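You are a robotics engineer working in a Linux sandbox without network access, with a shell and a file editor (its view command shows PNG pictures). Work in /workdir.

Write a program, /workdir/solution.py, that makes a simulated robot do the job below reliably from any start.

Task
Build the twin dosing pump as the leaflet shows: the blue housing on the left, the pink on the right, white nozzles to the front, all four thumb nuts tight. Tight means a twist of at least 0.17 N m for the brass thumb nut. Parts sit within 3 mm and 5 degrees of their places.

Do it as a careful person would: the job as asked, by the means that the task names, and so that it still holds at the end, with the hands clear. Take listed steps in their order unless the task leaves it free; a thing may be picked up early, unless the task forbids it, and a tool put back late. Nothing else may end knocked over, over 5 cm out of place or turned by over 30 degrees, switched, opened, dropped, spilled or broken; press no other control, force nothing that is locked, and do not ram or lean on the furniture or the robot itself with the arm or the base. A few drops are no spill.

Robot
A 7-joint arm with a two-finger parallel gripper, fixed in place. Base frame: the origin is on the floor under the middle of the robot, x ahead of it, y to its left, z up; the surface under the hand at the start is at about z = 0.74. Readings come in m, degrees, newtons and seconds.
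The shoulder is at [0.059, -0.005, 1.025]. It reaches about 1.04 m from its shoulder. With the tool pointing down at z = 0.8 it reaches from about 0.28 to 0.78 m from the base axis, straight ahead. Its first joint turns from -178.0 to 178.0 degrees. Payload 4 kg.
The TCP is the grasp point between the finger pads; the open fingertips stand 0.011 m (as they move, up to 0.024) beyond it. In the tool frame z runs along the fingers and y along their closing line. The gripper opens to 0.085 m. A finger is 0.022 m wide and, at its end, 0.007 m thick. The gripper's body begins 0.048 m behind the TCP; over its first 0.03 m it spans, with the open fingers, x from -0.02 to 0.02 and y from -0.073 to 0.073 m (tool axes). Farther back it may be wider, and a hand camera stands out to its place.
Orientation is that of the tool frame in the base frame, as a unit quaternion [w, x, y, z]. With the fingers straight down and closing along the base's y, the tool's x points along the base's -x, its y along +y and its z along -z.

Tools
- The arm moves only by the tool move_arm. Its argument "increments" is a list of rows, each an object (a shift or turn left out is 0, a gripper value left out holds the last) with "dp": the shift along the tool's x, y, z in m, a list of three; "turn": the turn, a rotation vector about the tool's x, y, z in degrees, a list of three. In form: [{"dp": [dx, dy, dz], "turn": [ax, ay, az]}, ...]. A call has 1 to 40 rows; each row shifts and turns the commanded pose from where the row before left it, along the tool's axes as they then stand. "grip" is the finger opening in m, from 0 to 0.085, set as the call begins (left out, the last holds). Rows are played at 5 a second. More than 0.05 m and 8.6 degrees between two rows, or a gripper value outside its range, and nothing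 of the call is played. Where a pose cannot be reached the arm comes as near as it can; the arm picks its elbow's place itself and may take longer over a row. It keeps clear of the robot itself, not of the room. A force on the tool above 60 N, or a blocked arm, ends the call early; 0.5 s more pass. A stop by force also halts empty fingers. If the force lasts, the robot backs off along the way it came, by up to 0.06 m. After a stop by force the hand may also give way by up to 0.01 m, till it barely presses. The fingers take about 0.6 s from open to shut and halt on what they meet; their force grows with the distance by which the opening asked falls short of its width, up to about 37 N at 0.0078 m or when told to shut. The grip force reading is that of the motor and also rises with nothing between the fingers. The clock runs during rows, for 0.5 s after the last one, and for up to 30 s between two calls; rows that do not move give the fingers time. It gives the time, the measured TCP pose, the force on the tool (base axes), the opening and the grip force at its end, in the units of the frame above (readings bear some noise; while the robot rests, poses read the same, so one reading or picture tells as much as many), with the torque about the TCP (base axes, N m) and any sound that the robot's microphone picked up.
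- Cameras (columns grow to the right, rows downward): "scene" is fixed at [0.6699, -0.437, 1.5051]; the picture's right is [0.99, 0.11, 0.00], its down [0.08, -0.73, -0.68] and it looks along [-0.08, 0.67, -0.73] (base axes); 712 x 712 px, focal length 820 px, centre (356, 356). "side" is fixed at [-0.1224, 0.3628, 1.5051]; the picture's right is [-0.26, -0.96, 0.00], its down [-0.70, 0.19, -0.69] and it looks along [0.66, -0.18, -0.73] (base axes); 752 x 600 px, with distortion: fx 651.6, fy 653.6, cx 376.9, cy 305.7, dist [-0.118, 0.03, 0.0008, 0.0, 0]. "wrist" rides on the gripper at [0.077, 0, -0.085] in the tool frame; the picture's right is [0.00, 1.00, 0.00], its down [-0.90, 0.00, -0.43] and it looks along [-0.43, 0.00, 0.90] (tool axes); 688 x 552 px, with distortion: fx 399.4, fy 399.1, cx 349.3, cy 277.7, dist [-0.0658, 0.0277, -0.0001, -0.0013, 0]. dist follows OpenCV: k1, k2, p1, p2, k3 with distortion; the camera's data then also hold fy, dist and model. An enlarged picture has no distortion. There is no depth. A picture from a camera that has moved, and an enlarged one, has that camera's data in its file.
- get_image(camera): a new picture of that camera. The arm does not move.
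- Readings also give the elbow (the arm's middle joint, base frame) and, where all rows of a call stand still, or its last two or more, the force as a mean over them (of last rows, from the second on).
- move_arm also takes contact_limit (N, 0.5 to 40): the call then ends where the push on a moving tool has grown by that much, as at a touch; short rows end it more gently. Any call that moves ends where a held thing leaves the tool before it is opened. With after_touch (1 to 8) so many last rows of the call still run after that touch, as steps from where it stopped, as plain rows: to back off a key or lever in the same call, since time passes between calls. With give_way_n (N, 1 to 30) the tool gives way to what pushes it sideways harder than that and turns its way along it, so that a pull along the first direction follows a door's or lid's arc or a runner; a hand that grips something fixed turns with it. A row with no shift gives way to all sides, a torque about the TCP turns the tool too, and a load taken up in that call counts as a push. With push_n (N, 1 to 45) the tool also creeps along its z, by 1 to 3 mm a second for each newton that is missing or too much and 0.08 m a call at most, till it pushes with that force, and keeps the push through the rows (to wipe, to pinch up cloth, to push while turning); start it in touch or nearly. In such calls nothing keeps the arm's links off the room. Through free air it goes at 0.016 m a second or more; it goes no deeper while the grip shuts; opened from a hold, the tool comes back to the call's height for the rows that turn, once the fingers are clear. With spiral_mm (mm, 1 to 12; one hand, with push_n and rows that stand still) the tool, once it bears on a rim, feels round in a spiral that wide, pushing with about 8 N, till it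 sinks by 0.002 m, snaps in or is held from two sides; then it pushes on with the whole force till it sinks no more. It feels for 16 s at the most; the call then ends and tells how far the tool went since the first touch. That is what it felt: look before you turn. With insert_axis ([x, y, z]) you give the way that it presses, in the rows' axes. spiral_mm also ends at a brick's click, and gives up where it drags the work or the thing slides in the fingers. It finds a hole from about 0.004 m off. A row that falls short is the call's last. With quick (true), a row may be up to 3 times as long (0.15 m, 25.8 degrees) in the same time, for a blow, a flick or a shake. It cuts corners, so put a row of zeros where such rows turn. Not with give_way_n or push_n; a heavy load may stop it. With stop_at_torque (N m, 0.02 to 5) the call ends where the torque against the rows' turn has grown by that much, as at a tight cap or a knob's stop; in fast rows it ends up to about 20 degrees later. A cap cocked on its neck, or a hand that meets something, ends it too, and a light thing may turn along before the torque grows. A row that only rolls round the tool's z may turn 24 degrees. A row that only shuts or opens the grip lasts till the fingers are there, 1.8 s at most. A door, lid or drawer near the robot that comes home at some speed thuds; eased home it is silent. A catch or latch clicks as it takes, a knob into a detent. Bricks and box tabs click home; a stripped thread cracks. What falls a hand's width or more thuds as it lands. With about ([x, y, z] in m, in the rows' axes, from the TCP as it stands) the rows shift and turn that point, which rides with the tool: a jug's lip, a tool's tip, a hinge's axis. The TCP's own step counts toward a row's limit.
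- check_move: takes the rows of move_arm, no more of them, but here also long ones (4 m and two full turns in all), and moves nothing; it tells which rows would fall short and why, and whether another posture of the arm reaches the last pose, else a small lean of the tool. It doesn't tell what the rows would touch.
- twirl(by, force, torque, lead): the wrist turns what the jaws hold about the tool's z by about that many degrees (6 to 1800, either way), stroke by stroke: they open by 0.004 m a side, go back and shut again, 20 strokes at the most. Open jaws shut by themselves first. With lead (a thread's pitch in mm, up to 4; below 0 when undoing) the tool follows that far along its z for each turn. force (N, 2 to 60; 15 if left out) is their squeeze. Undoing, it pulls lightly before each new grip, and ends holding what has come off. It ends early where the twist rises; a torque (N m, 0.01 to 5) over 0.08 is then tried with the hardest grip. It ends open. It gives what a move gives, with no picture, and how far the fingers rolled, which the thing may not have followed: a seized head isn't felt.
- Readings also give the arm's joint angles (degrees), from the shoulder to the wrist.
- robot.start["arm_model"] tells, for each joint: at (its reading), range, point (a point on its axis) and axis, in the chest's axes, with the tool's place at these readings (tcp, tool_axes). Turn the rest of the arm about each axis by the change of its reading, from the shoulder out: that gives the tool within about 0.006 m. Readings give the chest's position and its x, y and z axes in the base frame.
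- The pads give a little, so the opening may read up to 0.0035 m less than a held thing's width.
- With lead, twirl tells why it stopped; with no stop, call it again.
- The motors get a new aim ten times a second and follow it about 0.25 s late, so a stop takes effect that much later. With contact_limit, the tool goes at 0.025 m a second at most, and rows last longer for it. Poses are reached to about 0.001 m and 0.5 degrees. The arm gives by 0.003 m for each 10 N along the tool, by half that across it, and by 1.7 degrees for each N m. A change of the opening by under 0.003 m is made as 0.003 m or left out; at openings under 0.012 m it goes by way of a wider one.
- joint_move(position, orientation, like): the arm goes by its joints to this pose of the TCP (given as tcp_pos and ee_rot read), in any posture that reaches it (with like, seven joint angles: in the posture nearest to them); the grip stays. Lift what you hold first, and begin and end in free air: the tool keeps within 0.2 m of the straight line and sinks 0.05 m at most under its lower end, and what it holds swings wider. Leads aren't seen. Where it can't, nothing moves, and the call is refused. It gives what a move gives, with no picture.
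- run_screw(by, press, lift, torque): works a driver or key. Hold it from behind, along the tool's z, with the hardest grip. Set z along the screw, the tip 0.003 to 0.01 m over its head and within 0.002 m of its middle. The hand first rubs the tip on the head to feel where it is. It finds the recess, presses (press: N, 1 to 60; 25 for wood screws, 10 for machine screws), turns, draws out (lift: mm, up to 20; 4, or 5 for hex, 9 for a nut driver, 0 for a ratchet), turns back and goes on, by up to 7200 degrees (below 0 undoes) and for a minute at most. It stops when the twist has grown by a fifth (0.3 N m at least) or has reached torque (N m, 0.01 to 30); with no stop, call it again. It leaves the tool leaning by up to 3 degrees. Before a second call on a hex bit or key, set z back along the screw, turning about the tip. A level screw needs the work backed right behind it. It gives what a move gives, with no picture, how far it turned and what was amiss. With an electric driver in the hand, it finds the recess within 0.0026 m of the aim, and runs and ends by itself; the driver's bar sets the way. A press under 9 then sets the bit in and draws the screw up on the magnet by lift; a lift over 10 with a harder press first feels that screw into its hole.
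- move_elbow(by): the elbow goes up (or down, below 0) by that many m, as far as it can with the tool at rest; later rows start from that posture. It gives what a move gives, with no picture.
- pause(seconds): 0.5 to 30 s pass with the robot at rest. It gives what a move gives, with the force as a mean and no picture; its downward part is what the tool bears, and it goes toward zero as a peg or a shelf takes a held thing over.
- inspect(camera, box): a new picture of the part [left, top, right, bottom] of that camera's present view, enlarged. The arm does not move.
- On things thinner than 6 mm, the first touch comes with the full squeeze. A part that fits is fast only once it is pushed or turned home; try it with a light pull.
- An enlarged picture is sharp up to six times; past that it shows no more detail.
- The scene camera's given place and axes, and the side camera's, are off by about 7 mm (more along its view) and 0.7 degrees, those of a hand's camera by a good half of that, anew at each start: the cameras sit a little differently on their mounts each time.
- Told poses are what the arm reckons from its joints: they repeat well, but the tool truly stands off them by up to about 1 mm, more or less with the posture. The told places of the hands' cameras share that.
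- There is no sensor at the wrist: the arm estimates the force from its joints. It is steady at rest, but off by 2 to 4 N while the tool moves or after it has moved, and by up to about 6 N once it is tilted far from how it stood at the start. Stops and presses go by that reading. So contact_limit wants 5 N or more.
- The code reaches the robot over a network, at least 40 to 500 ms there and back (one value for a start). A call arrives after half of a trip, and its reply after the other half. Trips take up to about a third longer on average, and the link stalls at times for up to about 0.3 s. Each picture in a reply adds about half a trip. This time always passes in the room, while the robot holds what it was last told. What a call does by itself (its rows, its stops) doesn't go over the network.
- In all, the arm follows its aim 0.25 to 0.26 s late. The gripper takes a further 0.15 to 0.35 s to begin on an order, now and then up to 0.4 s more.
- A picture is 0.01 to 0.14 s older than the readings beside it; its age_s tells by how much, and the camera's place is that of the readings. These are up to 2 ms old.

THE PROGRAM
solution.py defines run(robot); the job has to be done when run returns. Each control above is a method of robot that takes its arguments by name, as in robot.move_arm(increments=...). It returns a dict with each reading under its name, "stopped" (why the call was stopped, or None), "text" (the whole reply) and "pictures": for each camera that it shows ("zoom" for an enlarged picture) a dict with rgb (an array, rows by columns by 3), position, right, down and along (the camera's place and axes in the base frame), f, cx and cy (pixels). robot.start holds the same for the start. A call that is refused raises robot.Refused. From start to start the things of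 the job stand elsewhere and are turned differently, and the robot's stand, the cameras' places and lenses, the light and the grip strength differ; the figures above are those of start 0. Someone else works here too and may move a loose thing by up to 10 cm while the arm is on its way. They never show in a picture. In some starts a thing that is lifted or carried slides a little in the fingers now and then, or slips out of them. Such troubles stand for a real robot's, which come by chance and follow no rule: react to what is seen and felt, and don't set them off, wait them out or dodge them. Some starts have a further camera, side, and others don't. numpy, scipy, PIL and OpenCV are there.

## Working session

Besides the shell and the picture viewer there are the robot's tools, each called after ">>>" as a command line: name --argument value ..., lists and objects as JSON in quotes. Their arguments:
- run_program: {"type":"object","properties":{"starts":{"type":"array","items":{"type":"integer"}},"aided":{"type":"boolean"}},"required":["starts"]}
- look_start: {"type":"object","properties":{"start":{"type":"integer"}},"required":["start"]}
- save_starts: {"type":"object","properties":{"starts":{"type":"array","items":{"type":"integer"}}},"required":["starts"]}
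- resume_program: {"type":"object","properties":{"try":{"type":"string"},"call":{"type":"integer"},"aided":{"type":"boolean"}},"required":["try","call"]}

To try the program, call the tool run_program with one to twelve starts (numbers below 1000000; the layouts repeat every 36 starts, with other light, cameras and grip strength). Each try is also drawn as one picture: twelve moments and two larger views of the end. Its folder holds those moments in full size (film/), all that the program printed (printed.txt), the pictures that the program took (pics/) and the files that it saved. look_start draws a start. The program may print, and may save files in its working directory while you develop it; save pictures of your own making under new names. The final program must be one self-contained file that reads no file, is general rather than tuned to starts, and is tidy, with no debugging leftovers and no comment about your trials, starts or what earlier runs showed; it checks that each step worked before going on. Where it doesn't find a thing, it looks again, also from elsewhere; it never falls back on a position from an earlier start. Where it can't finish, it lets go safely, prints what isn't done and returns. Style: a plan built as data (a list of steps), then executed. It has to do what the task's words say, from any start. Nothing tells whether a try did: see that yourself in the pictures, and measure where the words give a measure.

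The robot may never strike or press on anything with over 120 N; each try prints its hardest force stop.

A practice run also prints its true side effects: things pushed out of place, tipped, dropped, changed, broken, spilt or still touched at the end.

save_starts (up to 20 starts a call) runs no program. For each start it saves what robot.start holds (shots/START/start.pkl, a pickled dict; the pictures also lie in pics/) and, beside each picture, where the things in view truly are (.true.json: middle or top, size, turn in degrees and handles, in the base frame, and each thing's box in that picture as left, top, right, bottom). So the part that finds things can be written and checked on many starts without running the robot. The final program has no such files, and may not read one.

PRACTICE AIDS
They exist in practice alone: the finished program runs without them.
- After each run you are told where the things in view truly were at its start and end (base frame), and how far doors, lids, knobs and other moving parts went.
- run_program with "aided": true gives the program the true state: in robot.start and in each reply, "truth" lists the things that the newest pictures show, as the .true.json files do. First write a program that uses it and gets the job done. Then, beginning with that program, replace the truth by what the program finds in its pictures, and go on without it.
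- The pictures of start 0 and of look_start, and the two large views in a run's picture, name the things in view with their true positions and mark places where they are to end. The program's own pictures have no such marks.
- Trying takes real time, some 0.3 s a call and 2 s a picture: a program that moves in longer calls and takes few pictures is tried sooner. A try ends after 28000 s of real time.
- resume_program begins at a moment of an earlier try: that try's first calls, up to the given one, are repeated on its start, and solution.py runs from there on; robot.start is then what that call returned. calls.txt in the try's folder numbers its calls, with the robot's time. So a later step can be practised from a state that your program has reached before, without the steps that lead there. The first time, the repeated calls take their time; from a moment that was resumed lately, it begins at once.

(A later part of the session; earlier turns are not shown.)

```bash
cd /workdir/dev && wc -l *.py && cat p1_vision.py
```

```text
   51 base.py
    3 build.py
   49 debug.py
   26 e1.py
   46 e2.py
   25 e3.py
   27 e4.py
   15 e5.py
   24 fing.py
    7 fits.py
   68 geo.py
   46 geo2.py
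   30 lib.py
    9 m.py
   13 mont.py
  370 p1_vision.py
  170 p2_parts.py
  222 p3_hand.py
   95 p4_eyes.py
  253 p5_job.py
   10 summ.py
   18 summ2.py
   28 t_cal.py
   35 t_det.py
   11 t_nut.py
    8 truth.py
  205 vis.py
    1 x_nut.py
 1865 total
"""Builds the twin dosing pump of the leaflet, guided by the wrist camera.

Lengths are in metres and angles in degrees, except where a name or a comment says mm.
A pose is a 4 by 4 matrix. The frame of a part has its origin in the middle of its foot.
"""
from collections import namedtuple
from dataclasses import dataclass, replace
from itertools import combinations, product

import cv2
import numpy as np
from scipy.spatial.transform import Rotation

MM = 1e-3
UP = np.array([0.0, 0.0, 1.0])


class Trouble(Exception):
    """Something did not work, and the step has to be tried afresh."""


# ---------------------------------------------------------------- geometry


def turn(vector):
    """Rotation matrix of a rotation vector in degrees."""
    return Rotation.from_rotvec(np.asarray(vector, float), degrees=True).as_matrix()


def turn_of(matrix):
    return Rotation.from_matrix(matrix).as_rotvec(degrees=True)


def frame(position=(0, 0, 0), rotation=None, yaw=0.0):
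    pose = np.eye(4)
    pose[:3, :3] = turn([0, 0, yaw]) if rotation is None else rotation
    pose[:3, 3] = position
    return pose


def inverse(pose):
    return frame(-pose[:3, :3].T @ pose[:3, 3], pose[:3, :3].T)


def place(pose, points):
    return np.asarray(points, float) @ pose[:3, :3].T + pose[:3, 3]


def nudged(pose, step):
    """The pose shifted by step[:3] (mm) and turned about its origin by step[3:] (degrees)."""
    return frame(pose[:3, 3] + np.asarray(step[:3]) * MM, turn(step[3:]) @ pose[:3, :3])


def yaw_of(pose):
    return float(np.degrees(np.arctan2(pose[1, 0], pose[0, 0])))


def wrap(angle, period=360.0):
    return (angle + period / 2) % period - period / 2


def spaced(first, last, step):
    return np.linspace(first, last, int(np.ceil(abs(last - first) / step)) + 1)


class Shape:
    """Edges to look for and solids that hide them. Built in mm, z up from the foot."""

    def __init__(self):
        self.edges, self.cylinders, self.boxes = [], [], []
        self._skin = None

    def edge(self, points, tangents, outward, sign):
        """sign is 1 where the inside is the brighter side, -1 where it is the darker, else 0."""
        ones = np.ones((len(points), 1))
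        self.edges.append(np.hstack([points * MM, tangents * ones, outward * ones, sign * ones]))

    def circle(self, x, y, z, r, count, sign=0):
        a = (np.arange(count) + 0.5) * 2 * np.pi / count
        out = np.stack([np.cos(a), np.sin(a), 0 * a], 1)
        self.edge([x, y, z] + r * out, np.cross([0, 0, 1], out), out, sign)

    def polygon(self, corners, z, count, sign=0, margin=0.12):
        """A level polygon with its corners given counter-clockwise."""
        corners = np.array([[x, y, z] for x, y in corners], float)
        for a, b in zip(corners, np.roll(corners, -1, 0)):
            along = (b - a) / np.linalg.norm(b - a)
            share = np.linspace(margin, 1 - margin, count)[:, None]
            self.edge(a + share * (b - a), along, np.cross(along, [0, 0, 1]), sign)

    def rectangle(self, x, y, z, half_x, half_y, count, sign=0, yaw=0.0, margin=0.12):
        corners = np.array([[1, 1], [-1, 1], [-1, -1], [1, -1]]) * [half_x, half_y]
        self.polygon(corners @ turn([0, 0, yaw])[:2, :2].T + [x, y], z, count, sign, margin)

    def cylinder(self, x, y, low, high, r, count=0):
        """An upright solid; with count, its two outlines are edges as well."""
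        self.cylinders.append((x * MM, y * MM, low * MM, high * MM, r * MM, count))

    def box(self, centre, half, yaw=0.0):
        self.boxes.append((frame(np.array(centre) * MM, yaw=yaw), np.array(half) * MM))

    def add(self, other, pose):
        """Takes in another shape that stands upright at the pose."""
        rows = np.vstack(other.edges)
        turned = (rows[:, 3:9].reshape(-1, 3) @ pose[:3, :3].T).reshape(-1, 6)
        self.edges.append(np.hstack([place(pose, rows[:, :3]), turned, rows[:, 9:]]))
        for x, y, low, high, r, count in other.cylinders:
            x, y, z = place(pose, [x, y, 0])
            self.cylinders.append((x, y, z + low, z + high, r, count))
        self.boxes += [(pose @ box, half) for box, half in other.boxes]

    def samples(self, eye):
        """Rows of point, tangent, outward direction and sign, as seen from eye."""
        rows = list(self.edges)
        for x, y, low, high, r, count in self.cylinders:
            dx, dy = eye[0] - x, eye[1] - y
            spread = np.arccos(min(1.0, r / max(np.hypot(dx, dy), 1e-9)))
            for a in np.arctan2(dy, dx) + np.array([spread, -spread]):
                c, s = np.cos(a), np.sin(a)
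                row = np.tile([x + r * c, y + r * s, 0, 0, 0, 1, c, s, 0, 0], (count, 1))
                row[:, 2] = low + (high - low) * np.linspace(0.15, 0.9, count)
                rows.append(row)
        return np.vstack(rows)

    def skin(self):
        """Points that cover the solids' sides and tops."""
        if self._skin is None:
            points = []
            for x, y, low, high, r, _ in self.cylinders:
                rings = [(r, z) for z in spaced(low, high, 3 * MM)] + [(q, high) for q in spaced(0, r, 5 * MM)]
                for q, z in rings:
                    a = spaced(0, 2 * np.pi, min(0.6, 2.5 * MM / max(q, 1e-4)))
                    points.append(np.stack([x + q * np.cos(a), y + q * np.sin(a), z + 0 * a], 1))
            for pose, half in self.boxes:
                step = np.clip(np.sort(half)[1] / 6, 2.5 * MM, 10 * MM)
                grid = np.stack(np.meshgrid(*(spaced(-h, h, step) for h in half)), -1).reshape(-1, 3)
                points.append(place(pose, grid[(np.abs(grid) >= half - 1e-9).any(1)]))
            self._skin = np.vstack(points)
        return self._skin

    def hides(self, points, eye, grow):
        """Which points lie behind the solids, these being grown by grow (m)."""
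        hidden = np.zeros(len(points), bool)
        ray = eye - points
        ray = np.where(np.abs(ray) < 1e-9, 1e-9, ray)
        a = (ray[:, :2] ** 2).sum(1)
        for x, y, low, high, r, _ in self.cylinders:
            d = points[:, :2] - [x, y]
            b = (d * ray[:, :2]).sum(1)
            root = b * b - a * ((d * d).sum(1) - (r + grow) ** 2)
            half = np.sqrt(np.maximum(root, 0))
            z0, z1 = (low - grow - points[:, 2]) / ray[:, 2], (high + grow - points[:, 2]) / ray[:, 2]
            enter = np.maximum(np.maximum((-b - half) / a, np.minimum(z0, z1)), 0)
            leave = np.minimum(np.minimum((-b + half) / a, np.maximum(z0, z1)), 1)
            hidden |= (root > 0) & (enter < leave)
        for pose, half in self.boxes:
            p, d = (points - pose[:3, 3]) @ pose[:3, :3], ray @ pose[:3, :3]
            d = np.where(np.abs(d) < 1e-9, 1e-9, d)
            t0, t1 = (-half - grow - p) / d, (half + grow - p) / d
            hidden |= np.maximum(np.minimum(t0, t1).max(1), 0) < np.minimum(np.maximum(t0, t1).min(1), 1)
        return hidden


# ---------------------------------------------------------------- pictures

class View:
    """A picture with its camera. told is the camera's pose as read, pose the corrected one."""

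    def __init__(self, picture, correction=np.eye(4)):
        self.rgb = np.asarray(picture["rgb"], np.uint8)
        axes = np.stack([picture["right"], picture["down"], picture["along"]], 1)
        self.told = frame(picture["position"], Rotation.from_matrix(axes).as_matrix())
        self.pose = self.told @ correction
        self.focal = np.array([picture["f"], picture.get("fy", picture["f"])])
        self.centre = np.array([picture["cx"], picture["cy"]]) - 0.5
        self.dist = picture.get("dist")
        self.size = np.array(self.rgb.shape[1::-1])
        self.blockers, self.layout = [], None
        self._slopes = {}

    def project(self, points):
        local = (np.asarray(points, float) - self.pose[:3, 3]) @ self.pose[:3, :3]
        flat = local[..., :2] / np.maximum(local[..., 2:], 1e-3)
        if self.dist is not None:
            k1, k2, p1, p2, k3 = self.dist
            x, y = flat[..., 0], flat[..., 1]
            r2 = np.minimum(x * x + y * y, 2.0)
            k = 1 + r2 * (k1 + r2 * (k2 + r2 * k3))
            flat = np.stack([x * k + 2 * p1 * x * y + p2 * (r2 + 2 * x * x),
                             y * k + p1 * (r2 + 2 * y * y) + 2 * p2 * x * y], -1)
        return flat * self.focal + self.centre

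    def flat(self, corner, size, z, step):
        """The picture laid out on the level z, x along its columns, with a mask of what it covers."""
        x, y = (corner[i] + step * np.arange(size[i]) for i in (0, 1))
        grid = np.stack([*np.meshgrid(x, y), np.full((len(y), len(x)), z)], -1)
        pixels = self.project(grid)
        image = cv2.remap(self.rgb, pixels.astype(np.float32), None, cv2.INTER_CUBIC)
        return image, self.inside(pixels)

    def colour(self, points):
        """The mean colour at the points, as logarithms."""
        pixels = self.project(points).astype(np.float32)
        return np.log(cv2.remap(self.rgb, pixels[None], None, cv2.INTER_LINEAR)[0].mean(0) + 8.0)

    def inside(self, pixels, margin=2):
        return ((pixels >= margin) & (pixels < self.size - 1 - margin)).all(-1)

    def scale(self, point):
        """Pixels to a millimetre at that point."""
        return self.focal[0] * MM / max((point - self.pose[:3, 3]) @ self.pose[:3, 2], 0.01)

    def slopes(self, blur):
        """Colour gradients along columns and rows, as the height of a step edge."""
        blur = round(blur * 2) / 2
        if blur not in self._slopes:
            smooth = cv2.GaussianBlur(np.sqrt(self.rgb.astype(np.float32) + 8) * 16, (0, 0), blur)
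            gain = 2.5 * np.hypot(blur, 1.0) / 8
            self._slopes[blur] = [cv2.Sobel(smooth, cv2.CV_32F, i, 1 - i, scale=gain) for i in (1, 0)]
        return self._slopes[blur]

    def outline(self, shape, pose):
        """The shape's visible edge samples: their index, points, pixels, normals and signs."""
        eye = place(inverse(pose), self.pose[:3, 3])
        rows = shape.samples(eye)
        points = place(pose, rows[:, :3])
        pixels = self.project(points)
        keep = self.inside(pixels, 4) & ~shape.hides(rows[:, :3], eye, -0.15 * MM)
        for other, other_pose, grow in self.blockers:
            back = inverse(other_pose)
            keep &= ~other.hides(place(back, points), place(back, self.pose[:3, 3]), grow)
        tangent = self.project(place(pose, rows[:, :3] + 1e-4 * rows[:, 3:6])) - pixels
        outward = self.project(place(pose, rows[:, :3] + 1e-4 * rows[:, 6:9])) - pixels
        length = np.linalg.norm(tangent, axis=1)
        keep &= length > 0.01 * self.scale(pose[:3, 3])
        normal = tangent[:, ::-1] * [1, -1] / np.maximum(length, 1e-9)[:, None]
        normal *= np.where((normal * outward).sum(1) < 0, -1, 1)[:, None]
        return np.flatnonzero(keep), rows[keep, :3], pixels[keep], normal[keep], rows[keep, 9]

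    def strength(self, pixels, normal, sign, blur):
        """How much of an edge with that normal and sign lies at pixels (samples by places by 2)."""
        at = np.ascontiguousarray(pixels, np.float32)
        gx, gy = (cv2.remap(g, at, None, cv2.INTER_LINEAR) for g in self.slopes(blur))
        nx, ny = (normal[:, i, None, None].astype(np.float32) for i in (0, 1))
        across, along = gx * nx + gy * ny, gy * nx - gx * ny
        size = np.sqrt(np.einsum("ijk,ijk->ij", across, across) / 3)
        stray = np.sqrt(np.einsum("ijk,ijk->ij", along, along) / 3)
        wrong = across.sum(2) * sign[:, None] > 0
        return np.where(wrong, 0, size) * (stray < 0.6 * size + 1)

    def match(self, shape, pose, reach):
        """The picture's edges within reach (mm) of the shape's: index, points, normals, pixels, weights."""
        index, points, pixels, normal, sign = self.outline(shape, pose)
        if not len(index):
            return index, points, normal, pixels, sign
        span = max(2.5, reach * self.scale(pose[:3, 3]))
        blur = float(np.clip(span / 6, 1, 3))
        offsets = np.arange(-np.ceil(span) - 1, np.ceil(span) + 2)
        s = self.strength(pixels[:, None] + offsets[None, :, None] * normal[:, None], normal, sign, blur)
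        before, here, after = s[:, :-2], s[:, 1:-1], s[:, 2:]
        peak = (here > before) & (here >= after) & (here > 5) & (before > 0) & (after > 0)
        worth = peak * here / (here + 25) * np.exp(-(offsets[1:-1] / span) ** 2)
        best, each = worth.argmax(1), np.arange(len(s))
        a, b, c = before[each, best], here[each, best], after[each, best]
        shift = offsets[1:-1][best] + 0.5 * (a - c) / np.minimum(a - 2 * b + c, -1e-6) * peak[each, best]
        return index, points, normal, pixels + shift[:, None] * normal, peak[each, best] * b / (b + 12)


Fit = namedtuple("Fit", "pose share count doubt")


def misfit(view, pose, points, normal, found):
    """Distances (mm) of model points from the edges found, and their change with a nudge of the pose."""
    world = place(pose, points)
    pixels, scale = view.project(world), view.scale(pose[:3, 3])
    slope = np.stack([((view.project(world + 0.1 * MM * axis) - pixels) * normal).sum(1)
                      for axis in np.eye(3)], 1) / (0.1 * scale)
    lever = np.cross((world - pose[:3, 3]) / MM, slope) * np.pi / 180
    return ((pixels - found) * normal).sum(1) / scale, np.hstack([slope, lever])


def offset(pose, origin):
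    """The nudge that takes origin to pose."""
    return np.concatenate([(pose[:3, 3] - origin[:3, 3]) / MM, turn_of(pose[:3, :3] @ origin[:3, :3].T)])


def fit(shape, pose, views, spread, reaches=(1.5, 0.8, 0.4), expected=None, axes=np.eye(3)):
    """Moves the shape onto the pictures' edges.

    spread tells how far (mm, degrees, along the given axes) it may be from expected. share is the
    part of its visible outline that then lies on an edge, doubt the covariance of the pose found.
    """
    expected = pose if expected is None else expected
    basis = np.kron(np.eye(2), axes)
    prior = basis @ np.diag(np.asarray(spread, float) ** -2) @ basis.T
    for reach in reaches:
        matches = [view.match(shape, pose, reach)[1:] for view in views]
        for _ in range(4):
            matrix, pull, good, count = prior.copy(), prior @ offset(pose, expected), 0, 0
            for view, (points, normal, found, weight) in zip(views, matches):
                pixel = 1 / view.scale(pose[:3, 3])
                error, slopes = misfit(view, pose, points, normal, found)
                trust = weight / (1 + (error / max(reach / 4, 0.6 * pixel)) ** 2) / max(0.12, 0.6 * pixel) ** 2
                matrix += slopes.T @ (slopes * trust[:, None])
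                pull += slopes.T @ (error * trust)
                good += ((weight > 0) & (np.abs(error) < max(0.25, 0.9 * pixel))).sum()
                count += len(points)
            pose = nudged(pose, -np.linalg.solve(matrix, pull))
    return Fit(pose, good / max(count, 12), count, np.linalg.inv(matrix))


def seek(shape, poses, views, shifts, grain):
    """Of all the poses, each moved by all the shifts (m, grain mm apart), the one that fits best."""
    best, best_score = poses[0], -1.0
    for pose in poses:
        total, count = np.zeros(len(shifts)), 0
        for view in views:
            _, points, _, normal, sign = view.outline(shape, pose)
            if len(points):
                blur = float(np.clip(0.6 * grain * view.scale(pose[:3, 3]), 1, 5))
                pixels = view.project(place(pose, points)[:, None] + shifts)
                s = view.strength(pixels, normal, sign, blur)
                total += (s / (s + 20)).sum(0)
                count += len(points)
        if total.max() / (count + 10) > best_score:
            best_score = total.max() / (count + 10)
            best = frame(pose[:3, 3] + shifts[total.argmax()], pose[:3, :3])
    return best


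def lattice(*ranges):
    """All combinations of the values (mm) along x, y and z, as shifts in m."""
    return np.array(list(product(*ranges)), float) * MM


def spun(pose, angles):
    return [pose @ frame(yaw=angle) for angle in angles]


class Layout:
    """The edges of some views, laid out on the level z. Their directions are kept as doubled angles."""

    def __init__(self, views, middle, half, z, step):
        self.corner, self.z, self.step = np.asarray(middle[:2]) - half, z, step
        count = int(2 * half / step)
        total, cover = np.zeros((count, count), np.complex64), np.zeros((count, count), np.float32)
        for view in views:
            image, seen = view.flat(self.corner, (count, count), z, step)
            smooth = cv2.GaussianBlur(np.sqrt(image.astype(np.float32) + 8) * 16, (0, 0), 0.8)
            slope = cv2.Sobel(smooth, cv2.CV_32F, 1, 0) + 1j * cv2.Sobel(smooth, cv2.CV_32F, 0, 1)
            field = (slope * slope).mean(2)
            total += field / (np.abs(field) + 600) * seen
            cover += seen
        self.field = total / np.maximum(cover, 1)

    def response(self, points, normals):
        """How well an outline (complex points about its middle, and their normals) fits at each place."""
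        half = int(np.abs(points).max() / self.step) + 2
        kernel = np.zeros((2 * half + 1, 2 * half + 1), np.complex64)
        x, y = (np.round(part / self.step).astype(int) + half for part in (points.real, points.imag))
        np.add.at(kernel, (y, x), normals ** 2 / len(points))
        return sum(cv2.filter2D(part(self.field), -1, part(kernel), borderType=cv2.BORDER_CONSTANT)
                   for part in (np.real, np.imag))

    def peaks(self, response, apart, least, count):
        """The best places in a response: their x and y, and their index in it."""
        size = 2 * int(apart / self.step) + 1
        rows, columns = np.nonzero((response == cv2.dilate(response, np.ones((size, size)))) & (response > least))
        best = np.argsort(-response[rows, columns])[:count]
        return [(self.corner + self.step * np.array([columns[i], rows[i]]), (rows[i], columns[i])) for i in best]
```

```bash
cd /workdir/dev && cat p2_parts.py p3_hand.py
```

```text
# ---------------------------------------------------------------- the parts (sizes in mm)

TABLE_Z = 0.74
TRAY, TRAY_FLOOR = (130.0, 135.0), 4.0
DECK, DISC, SHAFT_TOP, THREAD, STUD_TOP = 53.0, 57.0, 69.2, 108.2, 112.0
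SHAFT_X, STUD, PIN_CIRCLE = 56.0, 28.5, 18.0
ROTOR_TOP, PIN_TOP, PLATE_TOP = 7.9, 31.0, 48.7
PINS = PIN_CIRCLE * np.array([[1, 0], [-1, 0], [0, 1], [0, -1]])


def drive_shape():
    """The labelled front faces -y."""
    shape = Shape()
    shape.box([0, 0, DECK / 2], [112.5, 52.5, DECK / 2])
    for x in (-SHAFT_X, SHAFT_X):
        shape.circle(x, 0, DISC, 25, 40, 1)
        shape.circle(x, 0, 54.5, 27, 48, -1)
        shape.cylinder(x, 0, DECK, DISC, 25)
        shape.rectangle(x, 0, SHAFT_TOP, 3.45, 3.45, 4, 1)
        shape.box([x, 0, SHAFT_TOP - 6], [3.5, 3.5, 6])
        for corner in (-STUD, STUD):
            shape.circle(x + corner, corner, STUD_TOP, 1.52, 12)
            shape.cylinder(x + corner, corner, DECK, 99.5, 4.2)
            shape.cylinder(x + corner, corner, 103, STUD_TOP - 1, 2.5, 6)
    return shape


def rotor_shape():
    shape = Shape()
    shape.circle(0, 0, ROTOR_TOP, 25, 64)
    shape.circle(0, 0, 0, 25, 48)
    shape.cylinder(0, 0, 0, ROTOR_TOP, 25)
    shape.rectangle(0, 0, ROTOR_TOP, 4.35, 4.35, 4)
    for x, y in PINS:
        shape.circle(x, y, PIN_TOP, 1.52, 12)
        shape.cylinder(x, y, ROTOR_TOP, 24, 2.5, 5)
        shape.cylinder(x, y, 24, PIN_TOP - 1, 2.5, 4)
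    return shape


def roller_shape():
    shape = Shape()
    shape.circle(0, 0, 16, 2.92, 24, -1)
    shape.circle(0, 0, 16, 7, 40)
    shape.circle(0, 0, 0, 7, 32)
    shape.cylinder(0, 0, 0, 16, 7, 6)
    return shape


def cage_shape():
    shape = Shape()
    shape.circle(0, 0, 4.7, 24, 64)
    shape.circle(0, 0, 0, 24, 48)
    shape.cylinder(0, 0, 0, 4.7, 24)
    shape.cylinder(0, 0, 4.7, 14.5, 7.45, 3)
    for x, y in PINS:
        shape.circle(x, y, 4.7, 2.97, 16)
    return shape


def housing_shape():
    """The nozzles point to -y. The lid is clear, so it hides nothing."""
    shape = Shape()
    shape.circle(0, 0, 45, 30.95, 56)
    shape.circle(0, 0, 45, 27.3, 56)
    shape.cylinder(0, 0, 0, 45, 30.95)
    shape.rectangle(0, 0, PLATE_TOP, 36.8, 36.8, 12)
    for corner in (-STUD, STUD):
        shape.circle(corner, corner, PLATE_TOP, 3.28, 16)
    shape.box([0, 0, 55], [14, 6, 6.4], -45)
    shape.rectangle(0, 0, 61.5, 13.7, 5.8, 7, 0, -45, 0.2)
    return shape


def housing_bulk():
    shape = housing_shape()
    shape.box([0, 0, PLATE_TOP / 2], [37, 37, PLATE_TOP / 2])
    for x in (-15, 15):
        shape.box([x, -37, 13], [5, 10, 13])
    return shape


def nut_shape():
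    shape = Shape()
    shape.circle(0, 0, 13, 2.8, 32, -1)
    angles, radii = np.radians(np.arange(0, 360, 10)), np.tile([12.5, 11.7], 18)
    shape.polygon(np.stack([radii * np.cos(angles), radii * np.sin(angles)], 1), 13, 2, margin=0.33)
    shape.cylinder(0, 0, 4, 13, 11.7)
    return shape


def tray_shape():
    shape = Shape()
    shape.rectangle(0, 0, 10.5, *TRAY, 24, margin=0.06)
    for side in (-1, 1):
        shape.box([side * (TRAY[0] - 2), 0, 6], [2, TRAY[1], 6])
        shape.box([0, side * (TRAY[1] - 2), 6], [TRAY[0], 2, 6])
    return shape


@dataclass(eq=False)
class Kind:
    name: str
    shape: Shape
    radius: float
    height: float
    period: float      # it looks the same after this turn; 0 if it is round
    rings: tuple       # the level of its most telling circles, then their radii
    grips: tuple       # the closing direction (None for any) and the width of each way to hold it
    tip: float         # the level of the fingertips on it
    ledge: float       # the level of what lies under the fingertips
    bulk: Shape = None

    def __post_init__(self):
        self.bulk = self.bulk or self.shape


HANDLE = ((45, 11.8), (-45, 27.4))
DRIVE = Kind("drive", drive_shape(), 115, STUD_TOP, 180, (54.5, 27), (), 0, 0)
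ROTOR = Kind("rotor", rotor_shape(), 25, PIN_TOP, 90, (ROTOR_TOP, 25), ((None, 50),), 1.5, 0)
ROLLER = Kind("roller", roller_shape(), 7, 16, 0, (16, 2.9, 7), ((None, 14),), 7, 0)
CAGE = Kind("roller cage", cage_shape(), 24, 15, 90, (4.7, 24), ((None, 14.9),), 8, 4.7)
BLUE = Kind("blue housing", housing_shape(), 52, 62, 360, (45, 27.3, 31), HANDLE, 50.5, PLATE_TOP, housing_bulk())
PINK = Kind("pink housing", housing_shape(), 52, 62, 360, (45, 27.3, 31), HANDLE, 50.5, PLATE_TOP, housing_bulk())
NUT = Kind("thumb nut", nut_shape(), 12.5, 13, 20, (13, 2.8, 12.1), ((None, 24.6),), 4.5, 0)


@dataclass(eq=False)
class Thing:
    kind: Kind
    pose: np.ndarray
    merit: float = 0.0

    @property
    def position(self):
        return self.pose[:3, 3]

    @property
    def middle(self):
        return place(self.pose, [0, 0, self.kind.height * MM / 2])


# ---------------------------------------------------------------- the plan

@dataclass(eq=False)
class Step:
    """A part goes to the spot (mm) on the part of an earlier step, or on the drive if base is None."""
    name: str
    kind: Kind
    base: "Step"
    spot: tuple
    entry: float       # how high above its seat it meets what guides it


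def make_plan():
    sides = (("left", -SHAFT_X, BLUE), ("right", SHAFT_X, PINK))
    rotors = [Step(f"{side} rotor", ROTOR, None, (x, 0, DISC), SHAFT_TOP - DISC) for side, x, _ in sides]
    rollers = [Step(f"roller {i + 1} of the {rotor.name}", ROLLER, rotor, (*pin, ROTOR_TOP), PIN_TOP - ROTOR_TOP)
               for rotor in rotors for i, pin in enumerate(PINS)]
    level = ROTOR_TOP + ROLLER.height
    cages = [Step(f"cage of the {rotor.name}", CAGE, rotor, (0, 0, level), PIN_TOP - level) for rotor in rotors]
    housings = [Step(kind.name, kind, None, (x, 0, DECK), 33) for _, x, kind in sides]
    nuts = [Step(f"{row} thumb nut on the {side}", NUT, None, (x + y, y, DECK + PLATE_TOP), STUD_TOP - DECK - PLATE_TOP)
            for side, x, _ in sides for row, y in (("front", -STUD), ("back", STUD))]
    return rotors + rollers + cages + housings + nuts


PLAN = make_plan()


# ---------------------------------------------------------------- the hand

FLIP = np.diag([1.0, -1.0, -1.0])
WIDE_OPEN = 85.0


def fingertip(opening):
    """How far (mm) the fingertips stand beyond the TCP at that opening (mm)."""
    return 24.1 - 57 + np.sqrt(57 ** 2 - (opening / 2 - 6) ** 2)


def finger_blocks(opening, closing_to):
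    """A finger as blocks (mm): half its width along x, then its span along y and along z."""
    inner, half, tip = closing_to / 2, opening / 2, fingertip(closing_to)
    return [(11, inner, half + 7, tip - 38, tip),
            (7.5, inner + 6, half + 14, tip - 40, tip - 6.4),
            (14.5, inner + 1, half + 15, tip - 60, tip - 39),
            (14.5, inner + 1, half + 32, tip - 62, tip - 45),
            (18, 0, half + 44, tip - 80, tip - 58)]


def finger_shape(opening):
    """What the fingers hide from the camera."""
    shape = Shape()
    for side, (x, near, far, top, bottom) in product((-1, 1), finger_blocks(opening, opening)):
        shape.box([0, side * (near + far) / 2, (top + bottom) / 2], [x, (far - near) / 2, (bottom - top) / 2])
    return shape


def clearance(tool, opening, closing_to, points):
    """How far (mm) the points are from the hand while its fingers go from one opening to the other."""
    half, tip = opening / 2, fingertip(closing_to)
    webs = [(7.5, half, half + out, tip - 46, tip - up) for out, up in ((18, 13), (23, 23), (28, 34))]
    blocks = [(-x, x, *rest) for x, *rest in finger_blocks(opening, closing_to) + webs]
    blocks += [(-20, 20, 0, 65 + 0.2 * half, -100, tip - 70), (-55, 99, 0, 18, -125, -80),
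               (-42, 42, 0, 45, -330, -96), (0, 80, 0, 46, -176, -130)]
    low, high = np.array(blocks, np.float32).reshape(-1, 3, 2).transpose(2, 0, 1)
    lowest = place(tool, np.array([[-11, 0, tip], [11, 0, tip]]) * MM)[:, 2].min()
    local = (place(inverse(tool), points[points[:, 2] > lowest - 1.2 * MM]) / MM).astype(np.float32)
    local[:, 1] = np.abs(local[:, 1])
    out = np.maximum(low - local[:, None], local[:, None] - high)
    return float((np.linalg.norm(np.maximum(out, 0), axis=2) + np.minimum(out.max(2), 0)).min(initial=99))


def pointing(heading, tilt=0.0):
    """Fingers down and the camera's side towards heading; tilt swings the fingers that way."""
    return turn([0, 0, heading]) @ FLIP @ turn([0, tilt, 0])


def heading_of(pose):
    return float(np.degrees(np.arctan2(pose[0, 1], -pose[1, 1])))


def raised(pose, height):
    return frame(pose[:3, 3] + height * UP, pose[:3, :3])


class Hand:
    """Moves the tool to poses, and keeps track of the pose that the arm was last told to take."""

    def __init__(self, robot):
        self.robot = robot
        model, chest = robot.start["arm_model"], np.array(robot.start["chest position"])
        joints = np.array(model["point"])
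        self.shoulder = chest + [*joints[0, :2], joints[1, 2]]
        self.length = np.linalg.norm(joints[5] - model["tcp"])
        upper, lower = np.linalg.norm(joints[3] - joints[1]), np.linalg.norm(joints[5] - joints[3])
        self.span = [np.sqrt(upper ** 2 + lower ** 2 + 2 * upper * lower * np.cos(np.radians(bend)))
                     for bend in (141, 20)]
        self.skew, self.skews = np.zeros(3), []
        self.read(robot.start)
        self.aim, self.doubt = self.pose.copy(), np.full(6, 0.05)
        wrist = robot.start["joint angles"][6]
        self.twist = wrist + wrap(heading_of(self.pose) - self.bearing(self.pose[:3, 3]) - wrist)

    def read(self, reply):
        w, x, y, z = reply["ee_rot"]
        self.reply = reply
        self.pose = frame(np.array(reply["tcp_pos"]) + self.skew, Rotation.from_quat([x, y, z, w]).as_matrix())
        self.opening = reply["grip_width"] / MM
        return reply

    def learn(self, pose):
        """The tool scatters a little about its aim, so each reading betters the estimate of that aim."""
        error = offset(pose, self.aim)
        for part, limit in ((slice(0, 3), 2.0), (slice(3, 6), 1.0)):
            if np.abs(error[part]).max() > limit:
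                self.doubt[part] += 1.0
        gain = self.doubt / (self.doubt + np.repeat([0.08, 0.05], 3))
        self.aim, self.doubt = nudged(self.aim, gain * error), (1 - gain) * self.doubt

    def align(self, tool):
        """The camera's told place is a little off the tool's; the hand takes on the camera's reckoning."""
        self.skews = self.skews[-6:] + [tool[:3, 3] - self.pose[:3, 3] + self.skew]
        shift = np.median(self.skews, 0) - self.skew
        self.skew += shift
        self.pose[:3, 3] += shift
        self.aim = frame(self.aim[:3, 3] + shift, self.aim[:3, :3])

    def resume(self, reply):
        """Takes up the pose at which a call that steers by itself has left the tool."""
        self.read(reply)
        self.aim, self.doubt = self.pose.copy(), np.full(6, 0.3)
        self.twist = self.twist_at(self.aim, np.inf)
        return reply

    def bearing(self, point):
        return float(np.degrees(np.arctan2(point[1] - self.shoulder[1], point[0] - self.shoulder[0])))

    def around(self, bearing, distance, z):
        return np.append(self.shoulder[:2] + turn([0, 0, bearing])[:2, 0] * distance, z)

    def twist_at(self, pose, limit=186):
        """The wrist's turn at that pose: the one nearest to its present turn that its range allows."""
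        twist = heading_of(pose) - self.bearing(pose[:3, 3])
        near = self.twist + wrap(twist - self.twist)
        return near if abs(near) <= limit else wrap(twist)

    def stretch(self, pose):
        """From the shoulder to the wrist at that pose."""
        return pose[:3, 3] - self.length * pose[:3, 2] - self.shoulder

    def reaches(self, pose):
        return self.span[0] <= np.linalg.norm(self.stretch(pose)) <= self.span[1]

    def within_reach(self, pose):
        """The pose, moved towards the robot or away from it as far as the arm needs."""
        arm = self.stretch(pose)
        length = np.clip(np.linalg.norm(arm), *self.span)
        level = np.sqrt(max(length ** 2 - arm[2] ** 2, 0.01))
        return frame(pose[:3, 3] + np.append(arm[:2] * (level / np.linalg.norm(arm[:2]) - 1), 0), pose[:3, :3])

    def line(self, start, end, step, angle=8.0):
        change = offset(end, start)
        count = int(max(1, np.ceil(np.linalg.norm(change[:3]) * MM / step),
                        np.ceil(np.linalg.norm(change[3:]) / angle)))
        return [nudged(start, change * (i + 1) / count) for i in range(count)]

    def follow(self, poses, grip=None, **limits):
        """Plays the poses as rows. Returns why the call stopped, or None."""
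        for first in range(0, len(poses), 40):
            rows, aim, way = [], self.aim, np.zeros(6)
            for pose in poses[first:first + 40]:
                shift = np.round(place(inverse(aim), pose[:3, 3]), 4)
                swing = np.round(turn_of(aim[:3, :3].T @ pose[:3, :3]), 2)
                rows.append({"dp": shift.tolist(), "turn": swing.tolist()})
                aim = aim @ frame(shift, turn(swing))
                way += np.repeat([np.linalg.norm(shift) / MM, np.linalg.norm(swing)], 3)
            if grip is not None:
                limits["grip"] = float(np.clip(grip, 0, WIDE_OPEN)) * MM
            start = self.aim
            reply = self.read(self.robot.move_arm(increments=rows, **limits))
            if reply["stopped"]:
                trail = [start] + poses[first:first + 40]
                self.aim = nearest_on(trail, self.pose[:3, 3])
                self.doubt += np.repeat([0.05, 0.005], 3)
            else:
                self.aim = aim
                self.doubt += (way * np.repeat([0.002, 0.001], 3)) ** 2 + np.repeat([0.002, 0.0005], 3)
            self.learn(self.pose)
            self.twist = self.twist_along(start, poses[first:first + 40])
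            if reply["stopped"]:
                return reply["stopped"]
        return None

    def twist_along(self, start, poses):
        """The wrist's turn after those rows, counted on through whole turns."""
        done = int(np.argmin([np.linalg.norm(offset(pose, self.aim) * np.repeat([1, 5], 3)) for pose in poses]))
        for pose in [start] + poses[:done] + [self.aim]:
            self.twist = self.twist_at(pose, np.inf)
        return self.twist

    def run(self, poses, grip=None):
        """Plays rows that are to meet nothing."""
        stopped = self.follow(poses, grip)
        if stopped:
            raise Trouble("a move was stopped: " + stopped)
        error = offset(self.pose, poses[-1])
        if np.linalg.norm(error[:3]) > 8 or np.linalg.norm(error[3:]) > 3:
            raise Trouble("the arm fell short of its aim")

    def go(self, pose, grip=None, step=0.03):
        self.run(self.line(self.aim, pose, step) + [pose], grip)

    def feel(self, pose, force, step=1.5 * MM):
        """Goes straight to the pose unless it meets something; returns the way left to go, in mm."""
        self.follow(self.line(self.aim, pose, step, 2.0), contact_limit=force)
        return float(np.linalg.norm(self.pose[:3, 3] - pose[:3, 3]) / MM)

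    def set_grip(self, opening):
        self.follow([self.aim], opening)
        self.follow([self.aim])
        return self.opening

    def travel(self, goal, level, grip=None):
        """Rises to the level, crosses over to the goal with the wrist inside its range, and comes down."""
        start = self.aim
        ends = [self.within_reach(raised(pose, max(0.0, level - pose[2, 3]))) for pose in (start, goal)]
        headings = [self.twist + self.bearing(start[:3, 3]), self.twist_at(goal) + self.bearing(goal[:3, 3])]
        leans = [turn_of(pointing(heading).T @ pose[:3, :3]) for heading, pose in zip(headings, ends)]
        swing = abs(headings[1] - headings[0]) + np.linalg.norm(leans[1] - leans[0])
        count = int(max(1, np.ceil(np.linalg.norm(ends[1][:3, 3] - ends[0][:3, 3]) / 0.03), np.ceil(swing / 8)))
        way = [ends[0]]
        for share in np.arange(1, count + 1) / count:
            position, heading, lean = (a + share * (b - a) for a, b in ([e[:3, 3] for e in ends], headings, leans))
            way.append(self.within_reach(frame(position, pointing(heading) @ turn(lean))))
        poses = []
        for a, b in zip([start] + way, way + [goal]):
            poses += self.line(a, b, 0.035, 8.3)
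        self.run(poses + [goal], grip)


def nearest_on(trail, point):
    """The pose along the trail of poses that lies nearest to the point."""
    spots = []
    for a, b in zip(trail, trail[1:]):
        step = b[:3, 3] - a[:3, 3]
        share = np.clip((point - a[:3, 3]) @ step / max(step @ step, 1e-12), 0, 1)
        spots.append(nudged(a, share * offset(b, a)))
    return min(spots, key=lambda pose: np.linalg.norm(pose[:3, 3] - point))
```

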